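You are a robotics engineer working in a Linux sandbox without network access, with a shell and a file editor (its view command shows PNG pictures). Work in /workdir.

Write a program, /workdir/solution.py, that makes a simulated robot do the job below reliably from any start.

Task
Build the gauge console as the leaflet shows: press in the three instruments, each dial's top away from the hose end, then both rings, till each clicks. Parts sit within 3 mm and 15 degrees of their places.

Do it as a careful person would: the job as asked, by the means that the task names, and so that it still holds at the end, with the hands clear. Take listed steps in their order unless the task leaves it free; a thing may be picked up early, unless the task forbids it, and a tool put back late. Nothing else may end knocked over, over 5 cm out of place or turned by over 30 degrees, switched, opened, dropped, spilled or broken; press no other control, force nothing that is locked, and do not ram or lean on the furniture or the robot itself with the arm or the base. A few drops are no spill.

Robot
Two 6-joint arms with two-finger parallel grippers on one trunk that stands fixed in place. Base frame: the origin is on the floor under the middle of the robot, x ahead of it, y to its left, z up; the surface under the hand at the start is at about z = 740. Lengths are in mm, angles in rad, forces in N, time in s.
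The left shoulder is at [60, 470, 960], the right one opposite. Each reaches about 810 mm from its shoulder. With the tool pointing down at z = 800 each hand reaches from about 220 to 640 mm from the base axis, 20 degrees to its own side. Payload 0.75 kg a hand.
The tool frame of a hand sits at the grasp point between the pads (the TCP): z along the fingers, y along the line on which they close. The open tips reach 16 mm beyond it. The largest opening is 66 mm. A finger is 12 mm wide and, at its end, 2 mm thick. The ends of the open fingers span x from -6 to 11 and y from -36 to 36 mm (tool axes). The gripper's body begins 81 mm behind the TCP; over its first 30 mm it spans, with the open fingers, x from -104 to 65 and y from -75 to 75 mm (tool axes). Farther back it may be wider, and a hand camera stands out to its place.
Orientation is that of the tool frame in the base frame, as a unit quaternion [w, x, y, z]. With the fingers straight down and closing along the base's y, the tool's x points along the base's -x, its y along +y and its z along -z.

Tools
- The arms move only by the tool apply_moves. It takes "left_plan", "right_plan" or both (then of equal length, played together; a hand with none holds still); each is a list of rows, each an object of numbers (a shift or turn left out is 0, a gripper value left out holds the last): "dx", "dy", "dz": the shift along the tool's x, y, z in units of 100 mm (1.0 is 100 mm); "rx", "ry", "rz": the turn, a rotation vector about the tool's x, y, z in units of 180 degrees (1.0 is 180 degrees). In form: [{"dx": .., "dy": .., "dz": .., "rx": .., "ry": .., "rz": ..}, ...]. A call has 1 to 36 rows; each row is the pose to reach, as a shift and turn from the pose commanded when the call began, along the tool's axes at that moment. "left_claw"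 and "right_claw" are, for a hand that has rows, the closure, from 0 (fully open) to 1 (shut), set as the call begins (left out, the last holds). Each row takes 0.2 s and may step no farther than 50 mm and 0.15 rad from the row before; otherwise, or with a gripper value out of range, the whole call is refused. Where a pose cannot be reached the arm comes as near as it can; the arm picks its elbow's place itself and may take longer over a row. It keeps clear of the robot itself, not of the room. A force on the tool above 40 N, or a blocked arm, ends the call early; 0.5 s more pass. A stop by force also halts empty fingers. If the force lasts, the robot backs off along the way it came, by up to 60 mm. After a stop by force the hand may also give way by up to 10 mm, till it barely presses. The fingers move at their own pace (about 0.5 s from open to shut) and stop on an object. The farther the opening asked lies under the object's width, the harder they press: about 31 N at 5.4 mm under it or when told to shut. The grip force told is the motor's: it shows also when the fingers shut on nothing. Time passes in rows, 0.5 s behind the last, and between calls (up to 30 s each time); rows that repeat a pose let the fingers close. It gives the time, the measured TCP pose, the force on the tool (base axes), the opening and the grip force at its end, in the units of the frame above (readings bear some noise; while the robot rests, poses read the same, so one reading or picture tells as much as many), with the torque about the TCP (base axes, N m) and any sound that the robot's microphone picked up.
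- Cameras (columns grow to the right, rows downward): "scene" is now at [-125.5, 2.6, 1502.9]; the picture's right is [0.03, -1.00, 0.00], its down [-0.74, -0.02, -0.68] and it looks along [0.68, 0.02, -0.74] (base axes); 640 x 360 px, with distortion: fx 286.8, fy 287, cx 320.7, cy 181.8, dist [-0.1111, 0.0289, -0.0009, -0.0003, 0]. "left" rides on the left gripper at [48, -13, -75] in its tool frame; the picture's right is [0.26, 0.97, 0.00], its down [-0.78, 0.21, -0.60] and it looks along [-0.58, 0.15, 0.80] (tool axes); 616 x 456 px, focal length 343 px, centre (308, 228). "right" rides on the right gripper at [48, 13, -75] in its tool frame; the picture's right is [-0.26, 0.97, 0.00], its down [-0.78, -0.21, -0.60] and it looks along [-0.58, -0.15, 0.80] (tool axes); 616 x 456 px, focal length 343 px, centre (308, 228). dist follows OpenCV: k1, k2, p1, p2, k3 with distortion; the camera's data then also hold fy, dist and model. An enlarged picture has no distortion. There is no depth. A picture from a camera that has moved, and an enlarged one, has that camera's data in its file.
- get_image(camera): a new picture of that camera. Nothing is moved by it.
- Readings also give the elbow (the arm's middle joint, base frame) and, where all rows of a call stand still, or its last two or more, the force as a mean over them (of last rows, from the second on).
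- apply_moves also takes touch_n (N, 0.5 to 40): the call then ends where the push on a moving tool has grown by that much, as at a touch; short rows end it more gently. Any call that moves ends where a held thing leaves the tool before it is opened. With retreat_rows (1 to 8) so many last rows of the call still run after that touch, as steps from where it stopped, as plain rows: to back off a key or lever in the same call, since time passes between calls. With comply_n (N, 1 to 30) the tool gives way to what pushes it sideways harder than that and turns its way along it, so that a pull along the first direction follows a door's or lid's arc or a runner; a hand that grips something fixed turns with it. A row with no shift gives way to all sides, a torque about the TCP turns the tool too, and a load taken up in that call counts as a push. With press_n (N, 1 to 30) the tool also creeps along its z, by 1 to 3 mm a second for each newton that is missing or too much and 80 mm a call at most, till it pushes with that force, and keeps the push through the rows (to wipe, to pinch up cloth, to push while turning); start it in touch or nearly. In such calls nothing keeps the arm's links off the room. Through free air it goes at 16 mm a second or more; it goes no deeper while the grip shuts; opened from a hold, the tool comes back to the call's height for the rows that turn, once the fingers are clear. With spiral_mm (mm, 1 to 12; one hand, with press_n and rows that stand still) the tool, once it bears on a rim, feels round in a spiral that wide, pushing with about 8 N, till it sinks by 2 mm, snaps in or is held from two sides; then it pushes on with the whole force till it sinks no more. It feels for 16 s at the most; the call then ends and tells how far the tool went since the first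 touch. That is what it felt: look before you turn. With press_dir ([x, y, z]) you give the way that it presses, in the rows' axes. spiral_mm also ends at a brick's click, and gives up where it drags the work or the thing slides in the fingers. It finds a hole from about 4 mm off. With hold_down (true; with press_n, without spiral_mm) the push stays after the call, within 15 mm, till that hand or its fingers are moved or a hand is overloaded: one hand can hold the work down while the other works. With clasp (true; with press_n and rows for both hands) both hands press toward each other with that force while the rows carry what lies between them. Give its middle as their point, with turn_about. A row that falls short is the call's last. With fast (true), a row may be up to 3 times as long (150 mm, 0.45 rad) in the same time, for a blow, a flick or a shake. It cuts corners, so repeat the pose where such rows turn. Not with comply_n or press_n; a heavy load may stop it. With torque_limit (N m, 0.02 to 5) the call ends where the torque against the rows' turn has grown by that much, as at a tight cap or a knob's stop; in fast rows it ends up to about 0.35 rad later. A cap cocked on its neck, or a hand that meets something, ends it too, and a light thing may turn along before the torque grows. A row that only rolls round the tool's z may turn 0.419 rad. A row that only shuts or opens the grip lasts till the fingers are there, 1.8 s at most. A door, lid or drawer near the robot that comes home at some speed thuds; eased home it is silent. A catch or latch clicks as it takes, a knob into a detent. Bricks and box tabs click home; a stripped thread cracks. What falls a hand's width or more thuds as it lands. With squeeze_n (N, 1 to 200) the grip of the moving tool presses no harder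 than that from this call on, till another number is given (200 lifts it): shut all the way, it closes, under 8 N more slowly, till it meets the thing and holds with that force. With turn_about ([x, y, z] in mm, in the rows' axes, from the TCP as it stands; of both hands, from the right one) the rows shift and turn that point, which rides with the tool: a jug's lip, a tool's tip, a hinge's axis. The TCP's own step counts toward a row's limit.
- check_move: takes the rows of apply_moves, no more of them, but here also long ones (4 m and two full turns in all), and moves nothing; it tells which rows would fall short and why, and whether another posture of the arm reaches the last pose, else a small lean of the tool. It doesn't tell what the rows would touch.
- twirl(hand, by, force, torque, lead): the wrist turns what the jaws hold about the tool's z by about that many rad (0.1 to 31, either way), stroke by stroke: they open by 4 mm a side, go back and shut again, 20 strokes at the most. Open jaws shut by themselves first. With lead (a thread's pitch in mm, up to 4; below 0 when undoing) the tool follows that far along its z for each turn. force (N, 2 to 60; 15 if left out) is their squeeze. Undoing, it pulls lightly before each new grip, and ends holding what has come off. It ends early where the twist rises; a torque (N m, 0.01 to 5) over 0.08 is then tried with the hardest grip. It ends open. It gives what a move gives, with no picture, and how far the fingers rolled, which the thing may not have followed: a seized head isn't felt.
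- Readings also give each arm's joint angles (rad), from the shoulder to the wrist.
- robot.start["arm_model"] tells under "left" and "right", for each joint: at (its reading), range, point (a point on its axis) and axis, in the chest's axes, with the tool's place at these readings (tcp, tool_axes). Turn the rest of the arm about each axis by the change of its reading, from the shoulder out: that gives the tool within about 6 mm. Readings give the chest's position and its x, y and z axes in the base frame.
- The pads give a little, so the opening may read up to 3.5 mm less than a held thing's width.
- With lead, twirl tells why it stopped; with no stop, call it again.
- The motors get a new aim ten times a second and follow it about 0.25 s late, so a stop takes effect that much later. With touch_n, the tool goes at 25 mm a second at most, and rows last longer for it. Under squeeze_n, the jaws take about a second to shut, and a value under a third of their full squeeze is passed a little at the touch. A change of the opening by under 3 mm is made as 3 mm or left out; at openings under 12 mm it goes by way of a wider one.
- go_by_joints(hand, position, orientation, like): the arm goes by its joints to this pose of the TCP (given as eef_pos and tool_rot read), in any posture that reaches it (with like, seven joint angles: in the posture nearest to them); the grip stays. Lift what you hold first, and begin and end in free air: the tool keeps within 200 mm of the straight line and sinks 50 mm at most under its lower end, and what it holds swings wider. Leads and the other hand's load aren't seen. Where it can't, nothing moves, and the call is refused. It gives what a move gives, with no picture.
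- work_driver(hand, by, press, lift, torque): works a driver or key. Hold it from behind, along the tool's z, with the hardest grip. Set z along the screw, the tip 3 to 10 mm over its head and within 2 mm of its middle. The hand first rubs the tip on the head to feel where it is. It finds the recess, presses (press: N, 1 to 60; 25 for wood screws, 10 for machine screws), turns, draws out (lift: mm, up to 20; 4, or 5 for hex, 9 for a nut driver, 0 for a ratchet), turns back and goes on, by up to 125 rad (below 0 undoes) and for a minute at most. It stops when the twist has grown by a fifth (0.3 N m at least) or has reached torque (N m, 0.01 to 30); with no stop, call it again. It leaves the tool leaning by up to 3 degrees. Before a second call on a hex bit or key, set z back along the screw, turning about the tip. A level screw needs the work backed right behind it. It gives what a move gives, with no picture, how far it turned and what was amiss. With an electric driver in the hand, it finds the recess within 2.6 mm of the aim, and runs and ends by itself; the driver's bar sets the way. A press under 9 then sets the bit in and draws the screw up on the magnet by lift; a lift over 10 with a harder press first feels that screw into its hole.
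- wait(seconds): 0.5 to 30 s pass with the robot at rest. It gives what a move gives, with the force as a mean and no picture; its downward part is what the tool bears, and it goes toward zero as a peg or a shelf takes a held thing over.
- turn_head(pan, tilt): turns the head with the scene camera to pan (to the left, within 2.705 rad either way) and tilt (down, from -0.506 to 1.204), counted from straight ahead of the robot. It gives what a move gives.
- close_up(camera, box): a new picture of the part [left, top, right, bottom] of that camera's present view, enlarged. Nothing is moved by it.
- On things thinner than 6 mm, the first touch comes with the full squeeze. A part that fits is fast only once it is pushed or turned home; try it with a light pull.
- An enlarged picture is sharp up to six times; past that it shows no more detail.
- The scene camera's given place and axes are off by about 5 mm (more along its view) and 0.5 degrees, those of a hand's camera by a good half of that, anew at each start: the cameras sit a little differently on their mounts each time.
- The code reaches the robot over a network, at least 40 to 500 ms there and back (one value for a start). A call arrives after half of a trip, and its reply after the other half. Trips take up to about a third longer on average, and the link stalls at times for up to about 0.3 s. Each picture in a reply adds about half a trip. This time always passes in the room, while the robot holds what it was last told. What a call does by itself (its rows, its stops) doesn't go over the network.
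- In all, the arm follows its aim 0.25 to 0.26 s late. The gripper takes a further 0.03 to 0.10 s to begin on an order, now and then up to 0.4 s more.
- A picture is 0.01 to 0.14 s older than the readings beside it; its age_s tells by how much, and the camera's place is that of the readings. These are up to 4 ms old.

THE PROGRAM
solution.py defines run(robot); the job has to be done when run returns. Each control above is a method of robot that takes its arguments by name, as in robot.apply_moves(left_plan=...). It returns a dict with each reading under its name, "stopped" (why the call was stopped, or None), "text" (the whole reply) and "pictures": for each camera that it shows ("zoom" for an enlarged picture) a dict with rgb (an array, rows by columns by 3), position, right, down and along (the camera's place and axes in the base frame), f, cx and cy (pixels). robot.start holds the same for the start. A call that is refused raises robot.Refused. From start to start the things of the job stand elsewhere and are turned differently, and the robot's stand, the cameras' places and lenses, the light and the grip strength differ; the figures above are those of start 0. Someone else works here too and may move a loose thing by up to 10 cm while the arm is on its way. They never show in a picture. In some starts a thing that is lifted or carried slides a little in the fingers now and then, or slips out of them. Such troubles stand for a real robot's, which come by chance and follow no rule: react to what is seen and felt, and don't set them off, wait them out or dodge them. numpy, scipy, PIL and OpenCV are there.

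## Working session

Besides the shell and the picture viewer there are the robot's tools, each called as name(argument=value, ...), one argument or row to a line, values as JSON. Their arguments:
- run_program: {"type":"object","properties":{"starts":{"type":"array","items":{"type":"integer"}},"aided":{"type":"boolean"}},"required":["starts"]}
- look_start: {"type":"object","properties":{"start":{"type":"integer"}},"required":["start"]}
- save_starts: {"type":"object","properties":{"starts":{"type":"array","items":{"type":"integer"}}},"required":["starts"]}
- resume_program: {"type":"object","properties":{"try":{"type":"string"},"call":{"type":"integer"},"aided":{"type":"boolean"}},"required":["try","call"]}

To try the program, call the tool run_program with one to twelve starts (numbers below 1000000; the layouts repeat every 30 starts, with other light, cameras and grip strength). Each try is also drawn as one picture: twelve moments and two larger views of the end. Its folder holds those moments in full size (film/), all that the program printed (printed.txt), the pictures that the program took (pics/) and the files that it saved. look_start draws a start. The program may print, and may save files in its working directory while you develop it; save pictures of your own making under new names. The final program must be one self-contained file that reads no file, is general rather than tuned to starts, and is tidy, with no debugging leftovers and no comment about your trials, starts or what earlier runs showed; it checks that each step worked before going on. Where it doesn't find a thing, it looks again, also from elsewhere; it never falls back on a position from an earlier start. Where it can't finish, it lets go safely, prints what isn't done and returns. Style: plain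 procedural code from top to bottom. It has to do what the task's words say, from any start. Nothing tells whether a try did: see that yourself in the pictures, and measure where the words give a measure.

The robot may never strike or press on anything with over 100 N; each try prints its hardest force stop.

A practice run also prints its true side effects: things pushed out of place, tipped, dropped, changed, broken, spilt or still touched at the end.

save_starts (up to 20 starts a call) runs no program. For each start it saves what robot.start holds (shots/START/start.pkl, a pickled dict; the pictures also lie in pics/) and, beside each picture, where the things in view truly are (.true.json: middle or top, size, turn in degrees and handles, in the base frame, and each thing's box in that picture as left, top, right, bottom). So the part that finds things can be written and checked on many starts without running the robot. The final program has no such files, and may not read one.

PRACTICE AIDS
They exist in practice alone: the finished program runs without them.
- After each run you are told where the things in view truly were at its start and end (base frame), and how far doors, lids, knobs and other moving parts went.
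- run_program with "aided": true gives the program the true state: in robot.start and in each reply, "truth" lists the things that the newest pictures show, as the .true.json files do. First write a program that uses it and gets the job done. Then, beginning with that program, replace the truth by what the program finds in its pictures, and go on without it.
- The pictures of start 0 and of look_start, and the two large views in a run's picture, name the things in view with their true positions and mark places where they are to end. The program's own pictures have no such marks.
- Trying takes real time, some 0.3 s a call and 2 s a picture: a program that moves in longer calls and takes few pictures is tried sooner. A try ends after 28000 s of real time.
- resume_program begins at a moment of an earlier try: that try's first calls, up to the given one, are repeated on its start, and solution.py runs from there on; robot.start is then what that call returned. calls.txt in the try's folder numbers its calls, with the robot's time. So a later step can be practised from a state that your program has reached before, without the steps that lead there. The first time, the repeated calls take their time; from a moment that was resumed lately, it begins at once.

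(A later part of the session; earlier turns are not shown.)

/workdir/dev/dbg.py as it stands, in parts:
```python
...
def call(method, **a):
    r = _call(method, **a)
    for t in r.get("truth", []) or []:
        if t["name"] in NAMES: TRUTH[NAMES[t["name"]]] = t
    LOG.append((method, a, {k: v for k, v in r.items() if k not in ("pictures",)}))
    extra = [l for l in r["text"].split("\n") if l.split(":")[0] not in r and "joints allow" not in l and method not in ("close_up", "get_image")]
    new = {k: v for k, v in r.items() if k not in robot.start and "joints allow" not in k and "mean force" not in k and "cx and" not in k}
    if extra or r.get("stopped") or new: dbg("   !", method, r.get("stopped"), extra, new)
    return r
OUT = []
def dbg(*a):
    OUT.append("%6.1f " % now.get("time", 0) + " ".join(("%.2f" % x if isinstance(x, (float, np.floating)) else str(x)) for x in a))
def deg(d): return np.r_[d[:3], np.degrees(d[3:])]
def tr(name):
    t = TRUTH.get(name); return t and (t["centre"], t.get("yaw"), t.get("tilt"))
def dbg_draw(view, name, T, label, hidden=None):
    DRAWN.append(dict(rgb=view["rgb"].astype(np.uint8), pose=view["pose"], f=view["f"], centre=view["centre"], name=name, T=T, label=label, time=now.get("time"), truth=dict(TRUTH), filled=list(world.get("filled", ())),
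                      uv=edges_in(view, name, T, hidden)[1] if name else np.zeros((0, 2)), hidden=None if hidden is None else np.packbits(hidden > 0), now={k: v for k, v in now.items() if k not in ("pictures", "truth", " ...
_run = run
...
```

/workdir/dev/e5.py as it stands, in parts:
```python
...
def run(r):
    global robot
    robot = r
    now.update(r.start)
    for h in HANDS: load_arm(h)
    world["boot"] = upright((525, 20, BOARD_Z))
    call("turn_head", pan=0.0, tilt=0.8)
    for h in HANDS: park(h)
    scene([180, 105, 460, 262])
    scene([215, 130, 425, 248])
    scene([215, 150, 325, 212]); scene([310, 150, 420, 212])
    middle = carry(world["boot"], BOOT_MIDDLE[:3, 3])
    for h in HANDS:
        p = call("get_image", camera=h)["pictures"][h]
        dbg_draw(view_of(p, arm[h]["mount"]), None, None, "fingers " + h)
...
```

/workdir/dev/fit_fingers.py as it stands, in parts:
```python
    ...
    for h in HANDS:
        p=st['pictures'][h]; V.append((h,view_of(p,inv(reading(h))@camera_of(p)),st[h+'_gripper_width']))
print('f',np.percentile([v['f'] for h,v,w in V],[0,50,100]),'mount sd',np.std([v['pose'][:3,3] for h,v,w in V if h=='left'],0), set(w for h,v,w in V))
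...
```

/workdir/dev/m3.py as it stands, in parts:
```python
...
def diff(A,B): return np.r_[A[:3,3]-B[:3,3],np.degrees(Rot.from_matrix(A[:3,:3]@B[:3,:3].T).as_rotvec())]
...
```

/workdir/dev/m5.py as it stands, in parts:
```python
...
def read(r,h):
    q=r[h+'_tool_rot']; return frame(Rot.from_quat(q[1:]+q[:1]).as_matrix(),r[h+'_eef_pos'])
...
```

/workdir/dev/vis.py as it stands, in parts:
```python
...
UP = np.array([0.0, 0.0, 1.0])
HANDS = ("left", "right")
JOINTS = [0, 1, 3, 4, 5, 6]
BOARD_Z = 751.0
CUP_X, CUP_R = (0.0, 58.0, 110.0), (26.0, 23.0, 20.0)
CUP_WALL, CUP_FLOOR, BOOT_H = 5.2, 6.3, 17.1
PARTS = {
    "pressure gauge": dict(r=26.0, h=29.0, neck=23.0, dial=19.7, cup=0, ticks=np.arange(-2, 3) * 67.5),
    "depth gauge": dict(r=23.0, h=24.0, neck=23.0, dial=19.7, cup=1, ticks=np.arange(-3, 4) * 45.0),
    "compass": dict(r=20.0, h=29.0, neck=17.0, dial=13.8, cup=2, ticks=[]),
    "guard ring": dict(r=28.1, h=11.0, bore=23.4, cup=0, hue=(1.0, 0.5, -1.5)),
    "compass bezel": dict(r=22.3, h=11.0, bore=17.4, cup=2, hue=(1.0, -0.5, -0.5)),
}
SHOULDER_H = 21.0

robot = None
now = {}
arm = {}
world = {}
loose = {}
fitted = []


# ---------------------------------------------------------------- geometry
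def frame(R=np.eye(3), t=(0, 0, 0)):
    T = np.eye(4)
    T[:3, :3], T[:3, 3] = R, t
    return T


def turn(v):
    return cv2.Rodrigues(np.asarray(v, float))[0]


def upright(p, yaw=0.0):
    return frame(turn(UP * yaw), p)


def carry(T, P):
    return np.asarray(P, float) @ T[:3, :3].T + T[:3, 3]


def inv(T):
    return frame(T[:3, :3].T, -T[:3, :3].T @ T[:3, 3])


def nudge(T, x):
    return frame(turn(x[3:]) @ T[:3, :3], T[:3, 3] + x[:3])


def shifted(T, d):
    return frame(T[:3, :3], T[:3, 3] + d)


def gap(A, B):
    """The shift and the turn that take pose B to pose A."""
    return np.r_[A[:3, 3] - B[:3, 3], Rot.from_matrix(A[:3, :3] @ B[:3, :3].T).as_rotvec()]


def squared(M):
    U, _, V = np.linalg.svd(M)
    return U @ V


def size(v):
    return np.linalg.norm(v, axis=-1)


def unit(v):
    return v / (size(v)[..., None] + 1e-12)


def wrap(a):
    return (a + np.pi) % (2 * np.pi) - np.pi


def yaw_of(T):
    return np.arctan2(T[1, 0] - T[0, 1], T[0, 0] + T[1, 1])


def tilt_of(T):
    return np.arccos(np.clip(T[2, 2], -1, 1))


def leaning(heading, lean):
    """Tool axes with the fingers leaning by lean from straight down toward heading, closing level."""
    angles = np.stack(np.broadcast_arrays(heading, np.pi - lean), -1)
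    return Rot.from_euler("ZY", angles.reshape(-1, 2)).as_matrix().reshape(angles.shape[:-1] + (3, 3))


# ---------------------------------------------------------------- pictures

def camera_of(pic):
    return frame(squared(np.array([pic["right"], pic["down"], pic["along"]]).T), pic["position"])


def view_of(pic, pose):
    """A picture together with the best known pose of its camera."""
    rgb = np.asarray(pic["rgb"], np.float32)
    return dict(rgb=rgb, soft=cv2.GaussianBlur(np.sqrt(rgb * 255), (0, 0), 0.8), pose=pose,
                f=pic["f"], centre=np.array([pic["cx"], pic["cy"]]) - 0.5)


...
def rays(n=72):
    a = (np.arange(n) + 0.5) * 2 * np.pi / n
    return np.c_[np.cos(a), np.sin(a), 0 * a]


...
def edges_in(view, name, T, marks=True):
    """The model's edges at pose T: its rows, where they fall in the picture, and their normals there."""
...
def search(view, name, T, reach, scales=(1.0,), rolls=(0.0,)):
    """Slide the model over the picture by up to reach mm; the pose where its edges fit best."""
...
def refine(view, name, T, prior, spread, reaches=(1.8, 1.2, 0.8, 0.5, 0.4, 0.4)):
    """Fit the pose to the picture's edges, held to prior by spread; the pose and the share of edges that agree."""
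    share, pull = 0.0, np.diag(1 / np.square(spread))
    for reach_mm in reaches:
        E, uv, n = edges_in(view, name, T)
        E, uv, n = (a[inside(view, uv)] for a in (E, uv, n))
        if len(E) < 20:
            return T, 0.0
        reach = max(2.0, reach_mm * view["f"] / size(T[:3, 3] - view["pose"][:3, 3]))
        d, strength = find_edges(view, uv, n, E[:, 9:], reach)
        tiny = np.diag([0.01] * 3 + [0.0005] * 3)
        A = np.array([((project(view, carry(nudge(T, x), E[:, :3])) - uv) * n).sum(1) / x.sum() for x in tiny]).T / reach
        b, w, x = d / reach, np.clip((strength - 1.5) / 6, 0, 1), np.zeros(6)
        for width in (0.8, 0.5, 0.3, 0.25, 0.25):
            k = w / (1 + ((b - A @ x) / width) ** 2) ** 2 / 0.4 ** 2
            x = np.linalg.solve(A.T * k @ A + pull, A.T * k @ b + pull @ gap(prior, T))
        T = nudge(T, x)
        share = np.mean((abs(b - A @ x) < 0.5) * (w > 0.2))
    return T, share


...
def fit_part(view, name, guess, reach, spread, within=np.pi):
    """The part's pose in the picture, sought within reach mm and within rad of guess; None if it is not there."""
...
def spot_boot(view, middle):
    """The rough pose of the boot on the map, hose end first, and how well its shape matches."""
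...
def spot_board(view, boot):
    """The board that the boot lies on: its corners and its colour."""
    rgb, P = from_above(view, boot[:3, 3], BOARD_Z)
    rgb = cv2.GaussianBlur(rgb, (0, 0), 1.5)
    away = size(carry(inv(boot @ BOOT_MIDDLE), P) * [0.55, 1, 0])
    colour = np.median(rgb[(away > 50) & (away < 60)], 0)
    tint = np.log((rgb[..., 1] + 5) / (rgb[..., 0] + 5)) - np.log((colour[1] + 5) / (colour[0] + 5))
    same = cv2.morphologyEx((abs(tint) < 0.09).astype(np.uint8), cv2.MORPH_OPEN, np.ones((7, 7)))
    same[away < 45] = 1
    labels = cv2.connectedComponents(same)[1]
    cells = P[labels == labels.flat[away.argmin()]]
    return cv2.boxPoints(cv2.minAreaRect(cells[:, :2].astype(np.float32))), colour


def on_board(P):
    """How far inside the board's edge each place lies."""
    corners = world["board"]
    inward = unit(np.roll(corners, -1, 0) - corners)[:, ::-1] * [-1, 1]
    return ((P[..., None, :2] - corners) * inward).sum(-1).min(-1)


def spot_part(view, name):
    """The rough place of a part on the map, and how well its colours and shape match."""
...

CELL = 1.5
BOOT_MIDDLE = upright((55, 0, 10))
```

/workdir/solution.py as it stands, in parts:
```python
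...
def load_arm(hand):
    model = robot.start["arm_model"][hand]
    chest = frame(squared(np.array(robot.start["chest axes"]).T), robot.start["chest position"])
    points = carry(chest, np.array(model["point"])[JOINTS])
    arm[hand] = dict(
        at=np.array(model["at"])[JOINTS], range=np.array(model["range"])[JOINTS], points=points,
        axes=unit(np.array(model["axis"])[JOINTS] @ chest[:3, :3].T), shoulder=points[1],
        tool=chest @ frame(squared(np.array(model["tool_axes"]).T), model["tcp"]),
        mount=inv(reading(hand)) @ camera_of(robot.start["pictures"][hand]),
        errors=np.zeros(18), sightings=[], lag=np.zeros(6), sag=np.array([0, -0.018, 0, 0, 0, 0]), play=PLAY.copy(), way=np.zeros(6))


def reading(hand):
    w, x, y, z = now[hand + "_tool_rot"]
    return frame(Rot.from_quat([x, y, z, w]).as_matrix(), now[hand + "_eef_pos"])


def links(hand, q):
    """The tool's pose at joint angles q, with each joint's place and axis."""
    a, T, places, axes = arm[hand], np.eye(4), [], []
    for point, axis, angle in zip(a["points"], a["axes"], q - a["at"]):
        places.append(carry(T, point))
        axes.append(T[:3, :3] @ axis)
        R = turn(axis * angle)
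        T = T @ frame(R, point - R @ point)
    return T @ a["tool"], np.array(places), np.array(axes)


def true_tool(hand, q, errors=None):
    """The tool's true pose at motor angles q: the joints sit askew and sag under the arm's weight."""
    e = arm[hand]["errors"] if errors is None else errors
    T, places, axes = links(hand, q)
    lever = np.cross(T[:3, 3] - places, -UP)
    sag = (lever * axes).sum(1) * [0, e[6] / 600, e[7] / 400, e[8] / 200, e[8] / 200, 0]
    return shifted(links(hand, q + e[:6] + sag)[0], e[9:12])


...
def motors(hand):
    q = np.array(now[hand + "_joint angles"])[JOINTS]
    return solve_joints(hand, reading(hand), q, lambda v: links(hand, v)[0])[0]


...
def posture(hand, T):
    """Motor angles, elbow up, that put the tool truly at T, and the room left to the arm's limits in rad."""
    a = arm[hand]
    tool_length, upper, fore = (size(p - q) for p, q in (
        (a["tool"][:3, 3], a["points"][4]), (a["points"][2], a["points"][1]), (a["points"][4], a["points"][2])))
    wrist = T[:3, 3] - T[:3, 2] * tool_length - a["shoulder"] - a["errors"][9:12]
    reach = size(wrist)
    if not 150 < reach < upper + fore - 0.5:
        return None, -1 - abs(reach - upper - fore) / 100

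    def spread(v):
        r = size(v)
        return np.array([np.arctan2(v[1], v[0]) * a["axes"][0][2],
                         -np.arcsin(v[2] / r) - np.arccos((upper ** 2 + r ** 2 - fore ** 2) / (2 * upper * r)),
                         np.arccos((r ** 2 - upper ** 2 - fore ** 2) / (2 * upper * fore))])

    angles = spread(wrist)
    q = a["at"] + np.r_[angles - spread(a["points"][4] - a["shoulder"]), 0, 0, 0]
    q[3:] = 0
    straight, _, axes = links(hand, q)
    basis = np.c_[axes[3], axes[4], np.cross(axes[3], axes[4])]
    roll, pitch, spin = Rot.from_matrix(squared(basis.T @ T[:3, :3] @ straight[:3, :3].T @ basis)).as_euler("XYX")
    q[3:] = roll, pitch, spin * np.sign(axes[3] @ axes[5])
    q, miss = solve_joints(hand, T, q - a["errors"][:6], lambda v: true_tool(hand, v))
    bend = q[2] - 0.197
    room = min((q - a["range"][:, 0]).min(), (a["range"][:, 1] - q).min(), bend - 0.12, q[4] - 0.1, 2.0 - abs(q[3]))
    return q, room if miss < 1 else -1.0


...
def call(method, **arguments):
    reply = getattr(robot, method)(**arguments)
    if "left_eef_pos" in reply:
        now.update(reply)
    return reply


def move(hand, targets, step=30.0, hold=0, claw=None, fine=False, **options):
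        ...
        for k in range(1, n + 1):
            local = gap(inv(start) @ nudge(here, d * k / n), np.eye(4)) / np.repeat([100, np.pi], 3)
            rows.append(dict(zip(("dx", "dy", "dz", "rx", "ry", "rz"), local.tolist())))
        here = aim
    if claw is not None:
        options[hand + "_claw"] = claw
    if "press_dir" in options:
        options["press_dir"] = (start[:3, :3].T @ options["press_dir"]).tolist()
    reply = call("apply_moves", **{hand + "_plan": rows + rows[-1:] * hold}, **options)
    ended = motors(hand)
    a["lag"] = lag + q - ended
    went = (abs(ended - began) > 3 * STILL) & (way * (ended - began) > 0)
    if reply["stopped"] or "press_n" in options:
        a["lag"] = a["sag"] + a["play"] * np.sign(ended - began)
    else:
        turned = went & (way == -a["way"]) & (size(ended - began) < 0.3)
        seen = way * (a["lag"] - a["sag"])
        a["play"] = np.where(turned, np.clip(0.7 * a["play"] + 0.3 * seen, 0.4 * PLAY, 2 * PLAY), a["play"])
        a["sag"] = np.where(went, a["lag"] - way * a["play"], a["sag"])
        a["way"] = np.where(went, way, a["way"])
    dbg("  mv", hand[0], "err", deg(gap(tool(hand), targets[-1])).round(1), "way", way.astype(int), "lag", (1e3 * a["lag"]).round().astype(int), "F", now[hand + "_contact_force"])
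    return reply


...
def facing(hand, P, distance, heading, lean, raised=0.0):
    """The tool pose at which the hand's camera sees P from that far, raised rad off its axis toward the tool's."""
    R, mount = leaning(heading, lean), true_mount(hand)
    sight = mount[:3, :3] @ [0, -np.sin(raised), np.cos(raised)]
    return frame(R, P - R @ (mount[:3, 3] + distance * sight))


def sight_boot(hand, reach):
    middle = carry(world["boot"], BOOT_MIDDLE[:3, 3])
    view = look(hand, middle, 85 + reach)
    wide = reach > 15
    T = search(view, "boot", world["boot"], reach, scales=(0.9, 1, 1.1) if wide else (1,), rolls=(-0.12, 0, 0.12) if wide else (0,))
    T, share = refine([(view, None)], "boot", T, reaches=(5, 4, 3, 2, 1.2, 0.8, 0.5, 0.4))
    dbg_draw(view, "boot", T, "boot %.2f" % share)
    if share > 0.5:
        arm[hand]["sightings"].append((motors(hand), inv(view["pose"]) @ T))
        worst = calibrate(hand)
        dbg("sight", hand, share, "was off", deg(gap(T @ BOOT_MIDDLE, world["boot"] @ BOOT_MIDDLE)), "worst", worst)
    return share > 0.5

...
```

```bash
cd /workdir/dev; python3 - <<'E'
s=open('vis.py').read()
s=s.replace('\n\nCELL = 1.5\nBOOT_MIDDLE = upright((55, 0, 10))\n','').replace('SHOULDER_H = 21.0\n','''SHOULDER_H = 21.0
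CELL = 1.5
GRIP = np.array([3.0, 0.0, 11.5])
PLAY = np.array([0.0023, 0.0155, 0.0083, 0.004, 0.0042, 0.004])
STILL = np.array([0.0004, 0.0007, 0.001, 0.004, 0.002, 0.004])
STIFFNESS = np.array([140.0, 265.0, 240.0, 60.0, 110.0, 10.0])
LEANS = np.radians(np.arange(10.0, 53.0, 2.0))[:, None]
HEADINGS = np.radians(np.arange(-180.0, 180.0, 6.0))
''').replace('boot @ BOOT_MIDDLE','boot @ upright((55, 0, 0))').replace('fitted = []\n','fitted = []\nsounds = []\n')
s=s.replace('def leaning(','''def levelled(T):
    return upright(T[:3, 3], yaw_of(T))


def line(A, B, step):
    """Poses on the straight way from A to B, about step mm apart."""
    d = gap(B, A)
    n = int(max(1, np.ceil(size(d[:3]) / step), np.ceil(size(d[3:]) / 0.25)))
    return [nudge(A, d * k / n) for k in range(1, n + 1)]


def leaning(''')
open('vis.py','w').write(s.rstrip()+'\n\n\n')
E
cat > arms.py <<'E'
# ---------------------------------------------------------------- the arms

def load_arm(hand):
    model = robot.start["arm_model"][hand]
    chest = frame(squared(np.array(robot.start["chest axes"]).T), robot.start["chest position"])
    points = carry(chest, np.array(model["point"])[JOINTS])
    tcp = chest @ frame(squared(np.array(model["tool_axes"]).T), model["tcp"])
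    arm[hand] = dict(
        at=np.array(model["at"])[JOINTS], range=np.array(model["range"])[JOINTS], points=points, tool=tcp,
        axes=unit(np.array(model["axis"])[JOINTS] @ chest[:3, :3].T), shoulder=points[1],
        lengths=size(np.array([points[2] - points[1], points[4] - points[2], tcp[:3, 3] - points[4]])),
        mount=inv(reading(hand)) @ camera_of(robot.start["pictures"][hand]),
        errors=np.zeros(18), lag=np.zeros(6), sag=np.array([0, -0.014, 0, 0, 0, 0]), parked=False)


def other(hand):
    return HANDS[1 - HANDS.index(hand)]


def heading_to(hand, p):
    d = p - arm[hand]["shoulder"]
    return np.arctan2(d[1], d[0])


def reading(hand):
    w, x, y, z = now[hand + "_tool_rot"]
    return frame(Rot.from_quat([x, y, z, w]).as_matrix(), now[hand + "_eef_pos"])


def links(hand, q):
    """The tool's pose at joint angles q, with each joint's place and axis."""
    a, T, places, axes = arm[hand], np.eye(4), [], []
    for point, axis, angle in zip(a["points"], a["axes"], q - a["at"]):
        places.append(carry(T, point))
        axes.append(T[:3, :3] @ axis)
        R = turn(axis * angle)
        T = T @ frame(R, point - R @ point)
    return T @ a["tool"], np.array(places), np.array(axes)


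def true_tool(hand, q, errors=None):
    """The tool's true pose at motor angles q: the joints sit askew and sag under the arm's weight."""
    e = arm[hand]["errors"] if errors is None else errors
    T, places, axes = links(hand, q)
    lever = np.cross(T[:3, 3] - places, -UP)
    sag = (lever * axes).sum(1) * [0, e[6] / 600, e[7] / 400, e[8] / 200, e[8] / 200, 0]
    return shifted(links(hand, q + e[:6] + sag)[0], e[9:12])


def true_mount(hand, errors=None):
    return nudge(arm[hand]["mount"], (arm[hand]["errors"] if errors is None else errors)[12:])


def solve_joints(hand, T, q, pose_at):
    for _ in range(15):
        here, (_, places, axes) = pose_at(q), links(hand, q)
        miss = gap(T, here) * [1, 1, 1, 200, 200, 200]
        if size(miss) < 0.02:
            break
        J = np.vstack([np.cross(axes, here[:3, 3] - places).T, 200 * axes.T])
        step = np.linalg.solve(J.T @ J + 4 * np.eye(6), J.T @ miss)
        q = q + step / max(1.0, abs(step).max() / 0.5)
    return q, size(miss)


def motors(hand):
    q = np.array(now[hand + "_joint angles"])[JOINTS]
    return (q + solve_joints(hand, reading(hand), q, lambda v: links(hand, v)[0])[0]) / 2


def tool(hand):
    return true_tool(hand, motors(hand))


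def posture(hand, T):
    """Motor angles, elbow up, that put the tool truly at T, and the room left to the arm's limits in rad."""
    a = arm[hand]
    upper, fore, length = a["lengths"]
    wrist = T[:3, 3] - T[:3, 2] * length - a["shoulder"] - a["errors"][9:12]
    if not 150 < size(wrist) < upper + fore - 1:
        return None, -1.0

    def arm_angles(v):
        r = size(v)
        return np.array([np.arctan2(v[1], v[0]) * a["axes"][0][2],
                         -np.arcsin(v[2] / r) - np.arccos((upper ** 2 + r ** 2 - fore ** 2) / (2 * upper * r)),
                         np.arccos((r ** 2 - upper ** 2 - fore ** 2) / (2 * upper * fore))])

    angles = arm_angles(wrist)
    q = np.r_[a["at"][:3] + angles - arm_angles(a["points"][4] - a["shoulder"]), 0, 0, 0]
    straight, _, axes = links(hand, q)
    basis = np.c_[axes[3], axes[4], np.cross(axes[3], axes[4])]
    roll, pitch, spin = Rot.from_matrix(squared(basis.T @ T[:3, :3] @ straight[:3, :3].T @ basis)).as_euler("XYX")
    q[3:] = roll, pitch, spin * np.sign(axes[3] @ axes[5])
    q, miss = solve_joints(hand, T, q - a["errors"][:6], lambda v: true_tool(hand, v))
    room = min((q - a["range"][:, 0]).min(), (a["range"][:, 1] - q).min(), angles[2] - 0.12, q[4] - 0.05, 2.0 - abs(q[3]))
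    return q, room if miss < 1 else -1.0


def call(method, **arguments):
    reply = getattr(robot, method)(**arguments)
    if "left_eef_pos" in reply:
        now.update(reply)
    sounds.extend(word for word in ("pop", "snap") if word in str(reply.get("heard")))
    return reply


def steer(hand, commands, step, hold, opening=None):
    """Lead the motors' aim through these joint angles; False if the arm was stopped on the way."""
    a = arm[hand]
    aim = motors(hand) + a["lag"]
    poses = [links(hand, aim)[0]]
    for command in commands:
        lengths = np.diff([links(hand, aim + (command - aim) * k / 4)[0][:3] for k in range(5)], axis=0)
        n = int(np.ceil(4 * max(size(lengths[:, :, 3]).max() / step, np.linalg.norm(lengths[:, :, :3], axis=(1, 2)).max() / 0.17)))
        poses += [links(hand, aim + (command - aim) * k / n)[0] for k in range(1, n + 1)]
        aim = command
    poses += poses[-1:] * hold
    claw = {} if opening is None else {hand + "_claw": float(np.clip(1 - opening / 66, 0, 1))}
    a["parked"] = False
    for first in range(0, len(poses) - 1, 36):
        rows = [gap(inv(poses[first]) @ T, np.eye(4)) / np.repeat([100, np.pi], 3) for T in poses[first + 1:first + 37]]
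        plan = [dict(zip(("dx", "dy", "dz", "rx", "ry", "rz"), row.tolist())) for row in rows]
        if call("apply_moves", **{hand + "_plan": plan}, **claw)["stopped"]:
            a["lag"] = np.zeros(6)
            return False
    a["lag"] = aim - motors(hand)
    return True


def move(hand, targets, step=30.0, hold=1, opening=None):
    """Move through these true poses, taking up each joint's friction first; False if the arm did not get there."""
    a = arm[hand]
    q, lag, commands = motors(hand), a["lag"], []
    for T in targets:
        goal, room = posture(hand, T)
        if room < 0:
            dbg("  UNREACHABLE", hand, T[:3, 3], goal, room)
            return False
        last, way = q, np.sign(goal - q) * (abs(goal - q) > STILL)
        lag = np.where(way == 0, lag, a["sag"] + way * PLAY)
        commands += [q + lag] * (abs(lag - (commands[-1] - q if commands else a["lag"])).max() > 0.012) + [goal + lag]
        q = goal
    if not steer(hand, commands, step, hold, opening):
        return False
    went = way * (motors(hand) - last) > 3 * STILL
    sag = np.where(went, a["lag"] - way * PLAY, np.clip(a["sag"], a["lag"] - PLAY, a["lag"] + PLAY))
    a["sag"] = a["sag"] + (sag - a["sag"]) * (0.8 if size(q - last) > 0.15 else 0.4)
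    dbg("  mv", hand[0], "err", deg(gap(tool(hand), targets[-1])).round(1), "way", way.astype(int), "sag", (1e3 * a["sag"]).round().astype(int), "F", now[hand + "_contact_force"])
    return True


def bear(hand, force):
    """Shift the aim so that the hand pushes straight down with about this force, and not sideways."""
    q = motors(hand)
    T, places, axes = links(hand, q)
    lack = (UP * force - now[hand + "_contact_force"]) * [0.6, 0.6, 1.0]
    change = np.cross(axes, carry(T, GRIP) - places) @ -lack / 1000 / STIFFNESS
    done = steer(hand, [q + arm[hand]["lag"] + change], 8.0, 2)
    dbg("  bear", force, now[hand + "_contact_force"], now[hand + "_moment"], now[hand + "_gripper_width"])
    return done


def grip(hand, opening):
    steer(hand, [], 1.0, 4, opening)


def rise(hand, by):
    return move(hand, line(tool(hand), shifted(tool(hand), UP * by), 20), step=15, hold=0)


def park(hand):
    """Take the empty hand up and to its own side, out of the head camera's view of the board."""
    if not arm[hand]["parked"]:
        P = np.array([370, arm[hand]["shoulder"][1] * 0.72, 950])
        low = BOARD_Z + 90 - tool(hand)[2, 3]
        if low > 5:
            rise(hand, low)
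        arm[hand]["parked"] = move(hand, [frame(leaning(heading_to(hand, P), 0.1), P)], step=40, hold=0, opening=66)


# ---------------------------------------------------------------- looking

def enlarge(camera, pose, P, half):
    """An enlarged picture from the camera at pose that spans at least half mm to each side of P."""
    pic = robot.start["pictures"][camera]
    Q = carry(inv(pose), P)
    whole = np.array(pic["rgb"].shape[1::-1], float)
    span = whole / 2 * np.clip(half * pic["f"] / max(Q[2], 1) / (whole[1] / 2), 1 / 6, 1)
    middle = np.clip(Q[:2] / max(Q[2], 1) * pic["f"] + [pic["cx"], pic["cy"]], span, whole - span)
    box = np.r_[middle - span, middle + span].round().astype(int).tolist()
    return view_of(call("close_up", camera=camera, box=box)["pictures"]["zoom"], pose)


def look(camera, P, half):
    return enlarge(camera, world["head"] if camera == "scene" else tool(camera) @ true_mount(camera), P, half)


def see(camera, name, guess, reach, within=np.pi):
    """The part's pose as this camera finds it near guess, or None."""
    part = PARTS[name]
    view = look(camera, carry(guess, UP * part["h"] / 2), part["r"] + 10 + reach)
    spread = (10, 10, 0.01, 1e-4, 1e-4) if camera == "scene" else (10, 10, 10, 0.05, 0.05)
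    return fit_part(view, name, guess, reach, np.array(spread), within)


def facing(hand, P, distance, heading, lean, raised):
    """The tool pose at which the hand's camera sees P from that far, raised rad off its axis toward the tool's."""
    R, mount = leaning(heading, lean), true_mount(hand)
    sight = mount[:3, :3] @ [0, -np.sin(raised), np.cos(raised)]
    return frame(R, P - R @ (mount[:3, 3] + distance * sight))


def see_boot(hand, reach):
    """The boot's pose as this hand's camera finds it within reach mm of where it should be, or None."""
    guess, wide = world["boot"], reach > 15
    view = look(hand, carry(guess, [50, 0, 10]), 80 + reach)
    T = search(view, "boot", guess, reach, (0.9, 1, 1.1) if wide else (1,), (-0.12, 0, 0.12) if wide else (0,))
    spread = (30, 30, 30, 0.1, 0.1, 0.3) if wide else (5, 5, 5, 0.02, 0.02, 0.05)
    T, share = refine(view, "boot", T, T if wide else guess, spread, (5, 4) * wide + (3, 2, 1.2, 0.8, 0.5, 0.4))
    dbg_draw(view, "boot", T, "boot %.2f" % share)
    return T if share > 0.5 - 0.07 * len(fitted) else None


def find_board():
    """Turn the head over the table till it sees the boot, and note the boot and the board under it."""
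    for middle in np.array([[560, 0, BOARD_Z], [500, 300, BOARD_Z], [500, -300, BOARD_Z], [420, 0, BOARD_Z]]):
        sight = middle - robot.start["pictures"]["scene"]["position"]
        call("turn_head", pan=float(np.arctan2(sight[1], sight[0])), tilt=float(np.arctan2(-sight[2], size(sight[:2]))))
        world["head"] = camera_of(call("get_image", camera="scene")["pictures"]["scene"])
        boot, match = spot_boot(look("scene", middle, 230), middle)
        if match < 0.45:
            continue
        view = look("scene", carry(boot, [40, 0, 0]), 90)
        fits = [refine(view, "boot", T, T, (20, 20, 0.01, 1e-4, 1e-4, 0.2), (6, 5, 4, 3, 2, 1.2, 0.8))
                for T in (boot, boot @ upright((105, 0, 0), np.pi))]
        boot, share = max(fits, key=lambda fit: fit[1])
        dbg_draw(view, "boot", boot, "boot %.2f %.2f" % (fits[0][1], fits[1][1]))
        if share > 0.4:
            world["boot"] = levelled(boot)
            world["board"], world["colour"] = spot_board(look("scene", carry(boot, [40, 0, 0]), 230), boot)
            return True
    return False


def find_mount(hand):
    """Correct the camera's place on the hand by where it sees the open fingers, against the bare table."""
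    a = arm[hand]
    for x, y in ((290, 0.35), (300, 0.1), (250, 0.5)):
        P = np.array([x, a["shoulder"][1] * y, 900])
        move(hand, [frame(leaning(heading_to(hand, P), 0.0), P)], step=40, opening=66)
        view = view_of(call("get_image", camera=hand)["pictures"][hand], a["mount"])
        T = search(view, "fingers", np.eye(4), 9, (0.93, 0.96, 1, 1.04, 1.07))
        T, share = refine(view, "fingers", T, np.eye(4), (5, 5, 5, 0.005, 0.005, 0.005), (3, 2, 1.2, 0.8, 0.5, 0.4))
        dbg_draw(view, "fingers", T, "fingers %.2f" % share)
        dbg("fingers", hand, share, deg(gap(T, np.eye(4))))
        if share > 0.6:
            a["mount"] = inv(T) @ a["mount"]
            return True
    return False


def calibrate(hand):
    """Sight the boot from several sides and fit the errors of the arm's readings to what was seen."""
    a, sightings, middle = arm[hand], [], upright((55, 0, 10))
    spread = np.r_[[0.04] * 3, [0.07] * 3, [0.015] * 3, 10, 10, 5, [0.7 if find_mount(hand) else 2.5] * 3, [0.005] * 3]
    boot = world["boot"] @ middle

    def misses(x):
        out = [gap(true_tool(hand, q, x * spread) @ true_mount(hand, x * spread) @ seen, boot) for q, seen in sightings]
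        return np.r_[x, (np.array(out) / [1, 1, 1, 0.007, 0.007, 0.007]).ravel()]

    for distance, swing, lean, raised in ((290, 0, 0.15, 0.1), (250, 0.5, 0.45, 0.2), (240, -0.5, 0.45, 0.2), (200, 0, 0.6, 0.3),
                                          (190, 0.3, 0.5, 0.1), (310, -0.3, 0.3, 0.2), (270, 0.2, 0.3, 0.3), (220, -0.2, 0.4, 0.2)):
        if not move(hand, [facing(hand, boot[:3, 3], distance, heading_to(hand, boot[:3, 3]) + swing, lean, raised)], step=40, hold=2):
            continue
        T = see_boot(hand, 70 if not sightings else 25)
        if T is not None:
            sightings.append((motors(hand), inv(tool(hand) @ true_mount(hand)) @ T @ middle))
            fit = least_squares(misses, a["errors"] / spread, loss="soft_l1", f_scale=2.0, max_nfev=10)
            a["errors"] = fit.x * spread
            dbg("sight", hand, "was off", deg(gap(T @ middle, boot)), "worst", abs(fit.fun[18:]).max())
        if len(sightings) == 5:
            break
    dbg("errors", np.degrees(a["errors"][:9]), a["errors"][9:15])
    park(hand)
    return len(sightings) >= 3


E
cat > job.py <<'E'
# ---------------------------------------------------------------- planning

def seat_of(name, boot):
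    """Where the middle of the part's underside belongs, with x toward its dial's top."""
    part = PARTS[name]
    return boot @ upright((CUP_X[part["cup"]], 0, CUP_FLOOR + SHOULDER_H * ("bore" in part)))


def things(but):
    """What stands on the board apart from the part named, as upright cylinders: x, y, radius and top."""
    rows = [(*carry(world["boot"], [x, 0, 0])[:2], r + CUP_WALL, BOARD_Z + BOOT_H) for x, r in zip(CUP_X, CUP_R)]
    rows += [(*carry(world["boot"], [x, 0, 0])[:2], 9, BOARD_Z + BOOT_H) for x in (-40, -58)]
    places = {**loose, **{name: seat_of(name, world["boot"]) for name in fitted}}
    return np.array(rows + [(*T[:2, 3], PARTS[name]["r"], T[2, 3] + PARTS[name]["h"]) for name, T in places.items() if name != but])


def hand_balls(opening):
    """The hand in its tool frame as rows of middle and radius, the fingers' ends first."""
    fingers = ((1, 12, 5), (3, 2, 7), (6, -12, 10), (11, -32, 14), (17, -58, 19))
    rows = [(3, side * (opening / 2 + y), z, r) for y, z, r in fingers for side in (-1, 1)]
    rows += [(x, y, -97, 21) for x in (0, 48) for y in (-55, -20, 20, 55)]
    return np.array(rows + [(-82, 0, -108, 30), (-45, 0, -130, 22), (0, 0, -145, 38), (0, 0, -195, 40)], float)


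def spare(P, radii, cylinders):
    """The least room between balls at P and the cylinders."""
    aside = size(P[..., None, :2] - cylinders[:, :2]) - cylinders[:, 2]
    above = P[..., None, 2] - cylinders[:, 3]
    return ((np.hypot(np.maximum(aside, 0), np.maximum(above, 0))).min(-1) - radii).min(-1)


def opening_for(name):
    return min(66.0, 2 * PARTS[name]["r"] + 18)


def holding(name, heading, lean):
    """The tool's axes and place for holding a part whose underside's middle is at the origin."""
    R = leaning(heading, lean)
    return R, UP * (9.0 if "bore" in PARTS[name] else 21.5) - R @ GRIP


def ease(hand, name, foot, headings):
    """How easily, by lean and heading, the hand holds the part at foot; below zero it cannot."""
    a = arm[hand]
    upper, fore, length = a["lengths"]
    R, tcp = holding(name, headings, LEANS)
    wrist = foot + tcp - R[..., 2] * length - a["shoulder"] - a["errors"][9:12]
    reach = size(wrist)
    pitch = np.arcsin(wrist[..., 2] / reach) - np.arccos(np.clip((fore ** 2 + reach ** 2 - upper ** 2) / (2 * fore * reach), -1, 1))
    under = unit(wrist * [1, 1, 0]) * np.sin(pitch)[..., None] - UP * np.cos(pitch)[..., None]
    askew = abs(wrap(headings - heading_to(hand, foot)))
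    room = np.minimum((upper + fore - 5 - reach) / 2, ((under * R[..., 2]).sum(-1) - a["errors"][4] - 0.12) * 50)
    room = np.minimum(room, np.minimum((2.2 - askew) * 20, (reach - 230) / 5))
    able, balls = room > 0, hand_balls(opening_for(name))
    P = foot + tcp[able][:, None] + balls[:, :3] @ R[able].transpose(0, 2, 1)
    near = things(name)
    own = size(near[:, :2] - foot[:2]) < 8
    free = np.minimum(spare(P, balls[:, 3], near[~own]), (P[:, 6:, 2] - balls[6:, 3] - BOARD_Z).min(-1))
    room[able] = np.minimum(room[able], free - 1)
    return np.where(room > 0, np.minimum(room, 9) + 8 * (1 - LEANS) + 2.2 - askew, -1.0)


def best_leg(hand, name, start, goal, any_turn):
    """The easiest way for one hand to take the part from start to goal: its ease, the grip, and both poses."""
    swing = 0.0 if any_turn else yaw_of(goal) - yaw_of(start)
    put = ease(hand, name, goal[:3, 3], HEADINGS)
    take = ease(hand, name, start[:3, 3], HEADINGS - swing) if put.max() > 0 else put
    reach = take.max(1, keepdims=True) if any_turn else take
    both = np.minimum(reach, put) + 0.02 * (reach + put)
    row, column = np.unravel_index(both.argmax(), both.shape)
    if any_turn:
        start = upright(start[:3, 3], yaw_of(goal) + HEADINGS[take[row].argmax()] - HEADINGS[column])
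    held = inv(frame(*holding(name, HEADINGS[column] - yaw_of(goal), LEANS[row, 0])))
    return dict(ease=both.max() if put[row, column] > 0 < take[row].max() and both.min() < both.max() and np.minimum(reach, put)[row, column] > 0 else -1.0,
                hand=hand, held=held, start=start, goal=goal, home=False)


def plan(name, start):
    """The next leg of the part's way: to its seat, or else to a free spot from which a hand can take it there."""
    ring, seat = "bore" in PARTS[name], seat_of(name, world["boot"])

    def easiest(A, B, any_turn):
        return max((best_leg(hand, name, A, B, any_turn) for hand in HANDS), key=lambda leg: leg["ease"])

    direct = dict(easiest(start, seat, ring), home=True)
    if direct["ease"] > 6:
        return direct
    low, high = world["board"].min(0), world["board"].max(0)
    spots = np.stack(np.meshgrid(np.arange(low[0], high[0], 20), np.arange(low[1], high[1], 20), [BOARD_Z]), -1).reshape(-1, 3)
    r = PARTS[name]["r"]
    spots = spots[(on_board(spots) > r + 12) & (spare(spots[:, None], r, things(name)) > 22)]
    best = (direct["ease"] + 4 if direct["ease"] > 0 else -np.inf, direct)
    for spot in spots[np.argsort(size(spots - start[:3, 3]) + size(spots - seat[:3, 3]))][:70]:
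        onward = easiest(upright(spot), seat, True)
        if onward["ease"] < max(best[0], 0):
            continue
        swing = wrap(yaw_of(onward["start"]) - yaw_of(start))
        for share in (1.0,) if ring else (1.0, 0.5):
            leg = easiest(start, upright(spot, yaw_of(start) + share * swing), ring)
            score = min(leg["ease"], onward["ease"]) - size(spot - start[:3, 3]) / 150 - 30 * (1 - share)
            if leg["ease"] > 0 and score > best[0]:
                best = (score, leg)
    return best[1] if best[1]["ease"] > 0 else None


def arm_balls(hand, T, opening):
    balls, places = hand_balls(opening), links(hand, posture(hand, T)[0])[1]
    fore = places[4] + np.outer(np.linspace(0.15, 1, 7), places[2] - places[4])
    return np.vstack([np.c_[carry(T, balls[:, :3]), balls[:, 3]], np.c_[fore, np.full(7, 38.0)]])


def clearance(A, B):
    return (size(A[:, None, :3] - B[:, :3]) - A[:, None, 3] - B[:, 3]).min()


def lookout(hand, P, busy):
    """A pose from which this hand's camera has a free view of P, clear of the other arm's balls."""
    best, radial = (-np.inf, None), heading_to(hand, P)
    along = np.linspace(0.2, 1, 17)[:, None]
    for distance in (230, 270, 320):
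        for swing in np.radians([-45, -30, -15, 0, 15, 30, 45, 60]) * -np.sign(arm[hand]["shoulder"][1]):
            for lean in (0.2, 0.35, 0.5, 0.65):
                T = facing(hand, P, distance, radial + swing, lean, 0.3)
                if posture(hand, T)[1] < 0.2:
                    continue
                balls, eye = arm_balls(hand, T, 66), carry(T, true_mount(hand)[:3, 3])
                free = clearance(np.hstack([P + along * (eye - P), 28 * (1 - along)]), busy)
                room = min(clearance(balls, busy), world["board"][:, 0].max() + 80 - (balls[:, 0] + balls[:, 3]).max())
                score = min(free, 10) + min(room - 50, 0) - distance / 30 - 12 * lean
                if room > 25 and score > best[0]:
                    best = (score, T, free, room, distance, swing, lean)
    dbg("watch", best[0], np.array(best[2:]))
    return best[1]


def route(hand, name, held, goal):
    """Tool poses that take the held part to goal, as low as the things on the way allow."""
    start, balls, near = tool(hand) @ held, hand_balls(2 * PARTS[name]["r"]), things(name)
    rim = carry(held, rays(16) * PARTS[name]["r"])
    points, radii = np.vstack([balls[:, :3], rim]), np.r_[balls[:, 3], np.zeros(16)]
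    for z in max(start[2, 3], goal[2, 3]) + np.arange(0, 70, 5):
        A, B = (shifted(T, UP * (z - T[2, 3])) for T in (start, goal))
        if min(spare(carry(T @ inv(held), points), radii, near) for T in line(A, B, 10)) > 11:
            break
    return [T @ inv(held) for T in [A] + line(A, B, 35) + [goal]]


# ---------------------------------------------------------------- handling the parts

def survey(name):
    """Find all the loose parts with the head camera, hands aside; the pose of the part named, or None."""
    for hand in HANDS:
        park(hand)
    view = look("scene", np.r_[world["board"].mean(0), BOARD_Z], 190)
    for each in PARTS:
        if each not in fitted:
            place, match = spot_part(view, each)
            dbg("spot", each, place, match) if each == name else 0
            loose.pop(each, None)
            if match > 0.45:
                loose[each] = upright(place)
    T = see("scene", name, loose[name], 2) if name in loose else None
    return None if T is None else levelled(T)


def has(hand, name):
    """Whether the fingers stand as wide as they do on this part."""
    part = PARTS[name]
    return 2 * part.get("neck", part["r"]) - 6 < now[hand + "_gripper_width"] < 2 * part["r"] + 3 and now[hand + "_finger_force"] > 5


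def pick(name, leg):
    """Close in on the part by sight, grip it and lift it a little; its pose in the tool frame, or None."""
    hand, held, T = leg["hand"], leg["held"], leg["start"]
    move(hand, [shifted(T, UP * 85) @ inv(held)], step=40, hold=0, opening=opening_for(name))
    for height, reach in ((40, 15), (12, 6), (0, 5), (0, 4), (0, 4), (0, 4)):
        if not move(hand, line(tool(hand), shifted(T, UP * height) @ inv(held), 25), step=15 if height else 6):
            return None
        seen = see(hand, name, T, reach, np.pi if height > 20 else 0.5)
        if seen is None:
            return None
        T, off = levelled(seen), gap(tool(hand) @ held, seen)
        dbg("part", T[:3, 3], "yaw %.0f tilt %.1f" % (np.degrees(yaw_of(T)), np.degrees(tilt_of(seen))), "off", off[:3], tr(name))
        if abs(wrap(yaw_of(T) - yaw_of(leg["start"]))) > 0.3 or tilt_of(seen) > 0.2:
            return None
        if height == 0 and size(off[:2]) < 2.2 and -1.5 < off[2] < 2.2:
            break
    grip(hand, 0)
    dbg("width", now[hand + "_gripper_width"], now[hand + "_finger_force"])
    held = inv(tool(hand)) @ T
    held[1, 3] = 0
    if not (has(hand, name) and rise(hand, 18) and has(hand, name)):
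        return None
    seen = see(hand, name, tool(hand) @ held, 5, 0.5)
    dbg("held", None if seen is None else deg(gap(seen, tool(hand) @ leg["held"])))
    return None if seen is None else inv(tool(hand)) @ seen


def set_down(hand, name, held, goal):
    """Carry the part to a spot on the board and lower it till it stands."""
    if move(hand, route(hand, name, held, shifted(goal, UP * 15)), step=20):
        seen = see(hand, name, tool(hand) @ held, 8, 0.5)
        held = held if seen is None else inv(tool(hand)) @ seen
        for depth in (1, 2, 3):
            if has(hand, name) and (tool(hand) @ held)[2, 3] > goal[2, 3] + 0.5:
                move(hand, [shifted(goal, -UP * depth) @ inv(held)], step=6)


def press_home(hand):
    """Push down ever harder till it clicks, then ease off; whether it clicked and stayed."""
    before = len(sounds)
    for force in (10, 16, 21, 25, 29, 32, 34, 35):
        if not bear(hand, force) or "snap" in sounds[before:]:
            break
    for force in (12, 5):
        if now[hand + "_contact_force"][2] > force:
            bear(hand, force)
    return sounds[before:][-1:] == ["snap"]


def insert(hand, name, held, goal):
    """With the other hand's camera watching, line the part up over its seat, lower it and press it home."""
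    eye, part = other(hand), PARTS[name]
    entry = part["h"] - 3 if "bore" in part else BOOT_H - CUP_FLOOR + 0.5
    busy = np.vstack([arm_balls(hand, T, 2 * part["r"]) for T in (goal @ inv(held), shifted(goal, UP * 30) @ inv(held))])
    W = lookout(eye, goal[:3, 3] + UP * part["h"], busy)
    if W is None or not move(eye, [shifted(W, UP * 30), W], step=40, hold=3):
        return False
    boot = see_boot(eye, 12)
    if boot is None:
        return False
    dbg("boot by watcher", deg(gap(boot, world["boot"])))
    seat = seat_of(name, boot)
    if "bore" in part:
        below = next(each for each in fitted if PARTS[each]["cup"] == part["cup"])
        seen = see(eye, below, seat_of(below, boot), 4, 0.5)
        dbg("below", deg(gap(seen, seat_of(below, boot))))
        seat = upright(carry(seen, UP * SHOULDER_H), yaw_of(goal))
    seat = levelled(seat)
    path = route(hand, name, held, shifted(seat, UP * (entry + 14)))
    for height in (None, 5, 4, 4, 4, -2, 4, 4, -2, 4, 4, -2):
        if height is not None:
            if height == 4 and lined_up:
                continue
            path = [shifted(seat, UP * (height if height < 0 else entry + height)) @ inv(held)]
        move(hand, path, step=20 if height is None else 5, hold=2)
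        seen = see(eye, name, tool(hand) @ held, 8, 0.5) if has(hand, name) else None
        if seen is None:
            return False
        off = gap(seen, seat)
        dbg("at", height, "off", deg(off), "model", gap(tool(hand) @ held, seat)[:3], tr(name))
        held = inv(tool(hand)) @ seen
        lined_up = size(off[:2]) < 1.1 and size(off[3:5]) < 0.035 and abs(off[5]) < 0.08 and height != -2
        if off[2] < entry - 4:
            break
    else:
        return False
    clicked = press_home(hand)
    grip(hand, 2 * part["r"] + 14)
    rise(hand, 45)
    seen = see(eye, name, seat, 6, 0.5)
    dbg("seated", clicked, None if seen is None else deg(gap(seen, seat)), tr(name))
    return clicked


def fit(name):
    """Bring one part into its seat, looking for it afresh after every leg and every mishap."""
    for _ in range(8):
        start = survey(name)
        leg = None if start is None else plan(name, start)
        if leg is None:
            continue
        hand = leg["hand"]
        dbg("PLAN", name, hand, "home" if leg["home"] else "stage", "ease %.1f" % leg["ease"], "lean %.0f" % np.degrees(np.arccos(-leg["held"][2, 2])), leg["goal"][:3, 3], np.degrees(yaw_of(leg["start"])), np.degrees(yaw_of(leg["goal"])))
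        held = pick(name, leg)
        if held is not None and not leg["home"]:
            set_down(hand, name, held, leg["goal"])
        elif held is not None and insert(hand, name, held, leg["goal"]):
            fitted.append(name)
            loose.pop(name, None)
            return True
        grip(hand, opening_for(name))
    return False


def run(given):
    global robot
    robot = given
    now.update(robot.start)
    for hand in HANDS:
        load_arm(hand)
        park(hand)
    if find_board() and all([calibrate(hand) for hand in HANDS]):
        all(fit(name) for name in PARTS)
    for hand in HANDS:
        park(hand)
    missing = [name for name in PARTS if name not in fitted]
    print("Not done: " + ", ".join(missing) if missing else "The console is built.")
E
python3 - <<'E'
s=open('/workdir/dev/dbg.py').read()
s=s.replace('def dbg_draw(view, name, T, label, hidden=None):','def dbg_draw(view, name, T, label):').replace('filled=list(world.get("filled", ()))','fitted=list(fitted)').replace('edges_in(view, name, T, hidden)','edges_in(view, name, T)').replace(' hidden=None if hidden is None else np.packbits(hidden > 0),','')
s=s.replace('and "cx and" not in k}','and "cx and" not in k and k not in ("taken", "truth")}')
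s=s.replace('def deg(d)','def deg(d)').replace('t and (t["centre"], t.get("yaw"), t.get("tilt"))','t and "T%s %d %s" % (np.array(t["centre"]).astype(int), t.get("yaw", 0), t.get("tilt"))')
open('/workdir/dev/dbg.py','w').write(s)
E
cat > mk.sh <<'E'
cd /workdir/dev; cat vis.py arms.py job.py "$@" dbg.py > ../solution.py; cp ../solution.py sol.py; python3 -c "import sol"
E
sh mk.sh; cat > t_plan.py <<'E'
import pickle,time,types
import sol
from sol import *
st=pickle.load(open('../shots/1/start.pkl','rb')); sol.robot=types.SimpleNamespace(start=st); now.update(st)
for h in HANDS: load_arm(h)
world.update(boot=upright((525,20,751)),board=cv2.boxPoints(((565,20),(280,560),0)))
L={'pressure gauge':(530,145,50),'depth gauge':(510,-100,-65),'compass':(565,-175,30),'guard ring':(590,225,0),'compass bezel':(610,-95,0)}
for n,(x,y,a) in L.items(): loose[n]=upright((x,y,751),np.radians(a))
for n in PARTS:
    for k in range(3):
        t=time.time(); leg=plan(n,loose[n]); h=leg['hand']
        P=[posture(h,leg[k]@inv(leg['held'])) for k in ('start','goal')]
        print(n,h,leg['home'],'ease %.1f lean %.0f'%(leg['ease'],np.degrees(np.arccos(-leg['held'][2,2]))),leg['goal'][:2,3],'%.0f'%np.degrees(yaw_of(leg['goal'])),P[0][0],P[1][0],'%.1fs'%(time.time()-t))
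        loose[n]=leg['goal']
        if leg['home']:
            g,held=leg['goal'],leg['held']
            W=lookout(other(h),g[:3,3]+UP*PARTS[n]['h'],np.vstack([arm_balls(h,T,2*PARTS[n]['r']) for T in (g@inv(held),shifted(g,UP*30)@inv(held))])); print('   ',OUT[-1],W[:3,3])
            fitted.append(n); loose.pop(n); break
E
python3 t_plan.py
```

```text
pressure gauge left True ease 16.4 lean 20 [525.  20.] 0 [ 0.69  0.81  1.29 -0.32  0.8   0.91] [ 0.76  1.04  0.8   0.03  0.95 -0.09] 0.0s
       0.0 watch -6.80 [ 11.79  68.13 270.     1.05   0.65] [ 554.14 -117.46  907.07]
depth gauge left True ease 11.2 lean 46 [583.  20.] 0 [ 0.84  1.17  0.75  0.46  0.49 -0.61] [ 0.88  1.17  0.72 -0.82  0.86  1.31] 0.0s
       0.0 watch -23.88 [ -5.41  99.85 320.     0.79   0.65] [ 561.78 -160.85  929.84]
compass right False ease 17.9 lean 10 [ 525. -100.] -24 [ 0.5   0.93  1.01  0.1   1.05 -0.59] [ 0.7   0.98  0.92 -0.11  1.1   0.64] 2.2s
compass left True ease 10.4 lean 46 [635.  20.] 0 [ 0.9   1.19  0.69 -0.1   0.46  0.13] [ 0.73  1.18  0.7  -0.45  0.53  0.61] 0.0s
       0.0 watch -12.63 [  5.84 108.55 320.     0.79   0.65] [ 605.29 -159.65  934.84]
guard ring left True ease 17.0 lean 20 [525.  20.] 0 [ 0.44  0.83  1.31 -0.01  0.66  0.02] [ 0.77  1.03  0.8  -0.02  0.96  0.05] 0.0s
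       0.0 watch -8.47 [ 15.63 108.34 320.     1.05   0.65] [ 561.84 -158.32  937.84]
compass bezel right True ease 7.6 lean 52 [635.  20.] 0 [ 0.39  1.12  0.96  1.11  0.81 -1.68] [ 0.7   1.23  0.62  0.07  0.38 -0.09] 0.0s
       0.0 watch -10.53 [  7.94 117.92 320.    -0.79   0.65] [598.58 198.28 936.14]
```

```bash
cd /workdir/dev; python3 - <<'E'
s=open('job.py').read()
a=s.index('    reach = take.max(1'); b=s.index('def plan(')
s=s[:a]+'''    taken = take.max(1, keepdims=True) if any_turn else take
    both = np.where(np.minimum(taken, put) > 0, 0.9 * np.minimum(taken, put) + 0.05 * (taken + put), -1.0)
    row, column = np.unravel_index(both.argmax(), both.shape)
    if any_turn:
        start = upright(start[:3, 3], yaw_of(goal) + HEADINGS[take[row].argmax()] - HEADINGS[column])
    held = inv(frame(*holding(name, HEADINGS[column] - yaw_of(goal), LEANS[row, 0])))
    return dict(ease=both.max(), hand=hand, held=held, start=start, goal=goal, home=False)


'''+s[b:]
s=s.replace('if direct["ease"] > 6:','if direct["ease"] > 9:').replace('direct["ease"] + 4 if','direct["ease"] + 1 if')
open('job.py','w').write(s)
E
sh mk.sh; python3 t_plan.py | grep -v watch | cut -c1-90
```

```text
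pressure gauge left True ease 15.8 lean 20 [525.  20.] 0 [ 0.69  0.81  1.29 -0.32  0.8   0
depth gauge left True ease 10.7 lean 46 [583.  20.] 0 [ 0.84  1.17  0.75  0.46  0.49 -0.61
compass right False ease 17.2 lean 10 [ 505. -100.] -30 [ 0.49  0.94  1.    0.12  1.07 -0.
compass left True ease 10.1 lean 46 [635.  20.] 0 [ 0.9   1.12  0.84  0.08  0.38 -0.11] [ 
guard ring left True ease 16.4 lean 20 [525.  20.] 0 [ 0.44  0.83  1.31 -0.01  0.66  0.02]
compass bezel right False ease 15.8 lean 24 [ 505. -100.] -6 [ 0.59  1.11  0.75  0.02  0.8
compass bezel left True ease 12.6 lean 46 [635.  20.] 0 [ 0.95  1.16  0.8  -0.4   0.42  0.
```

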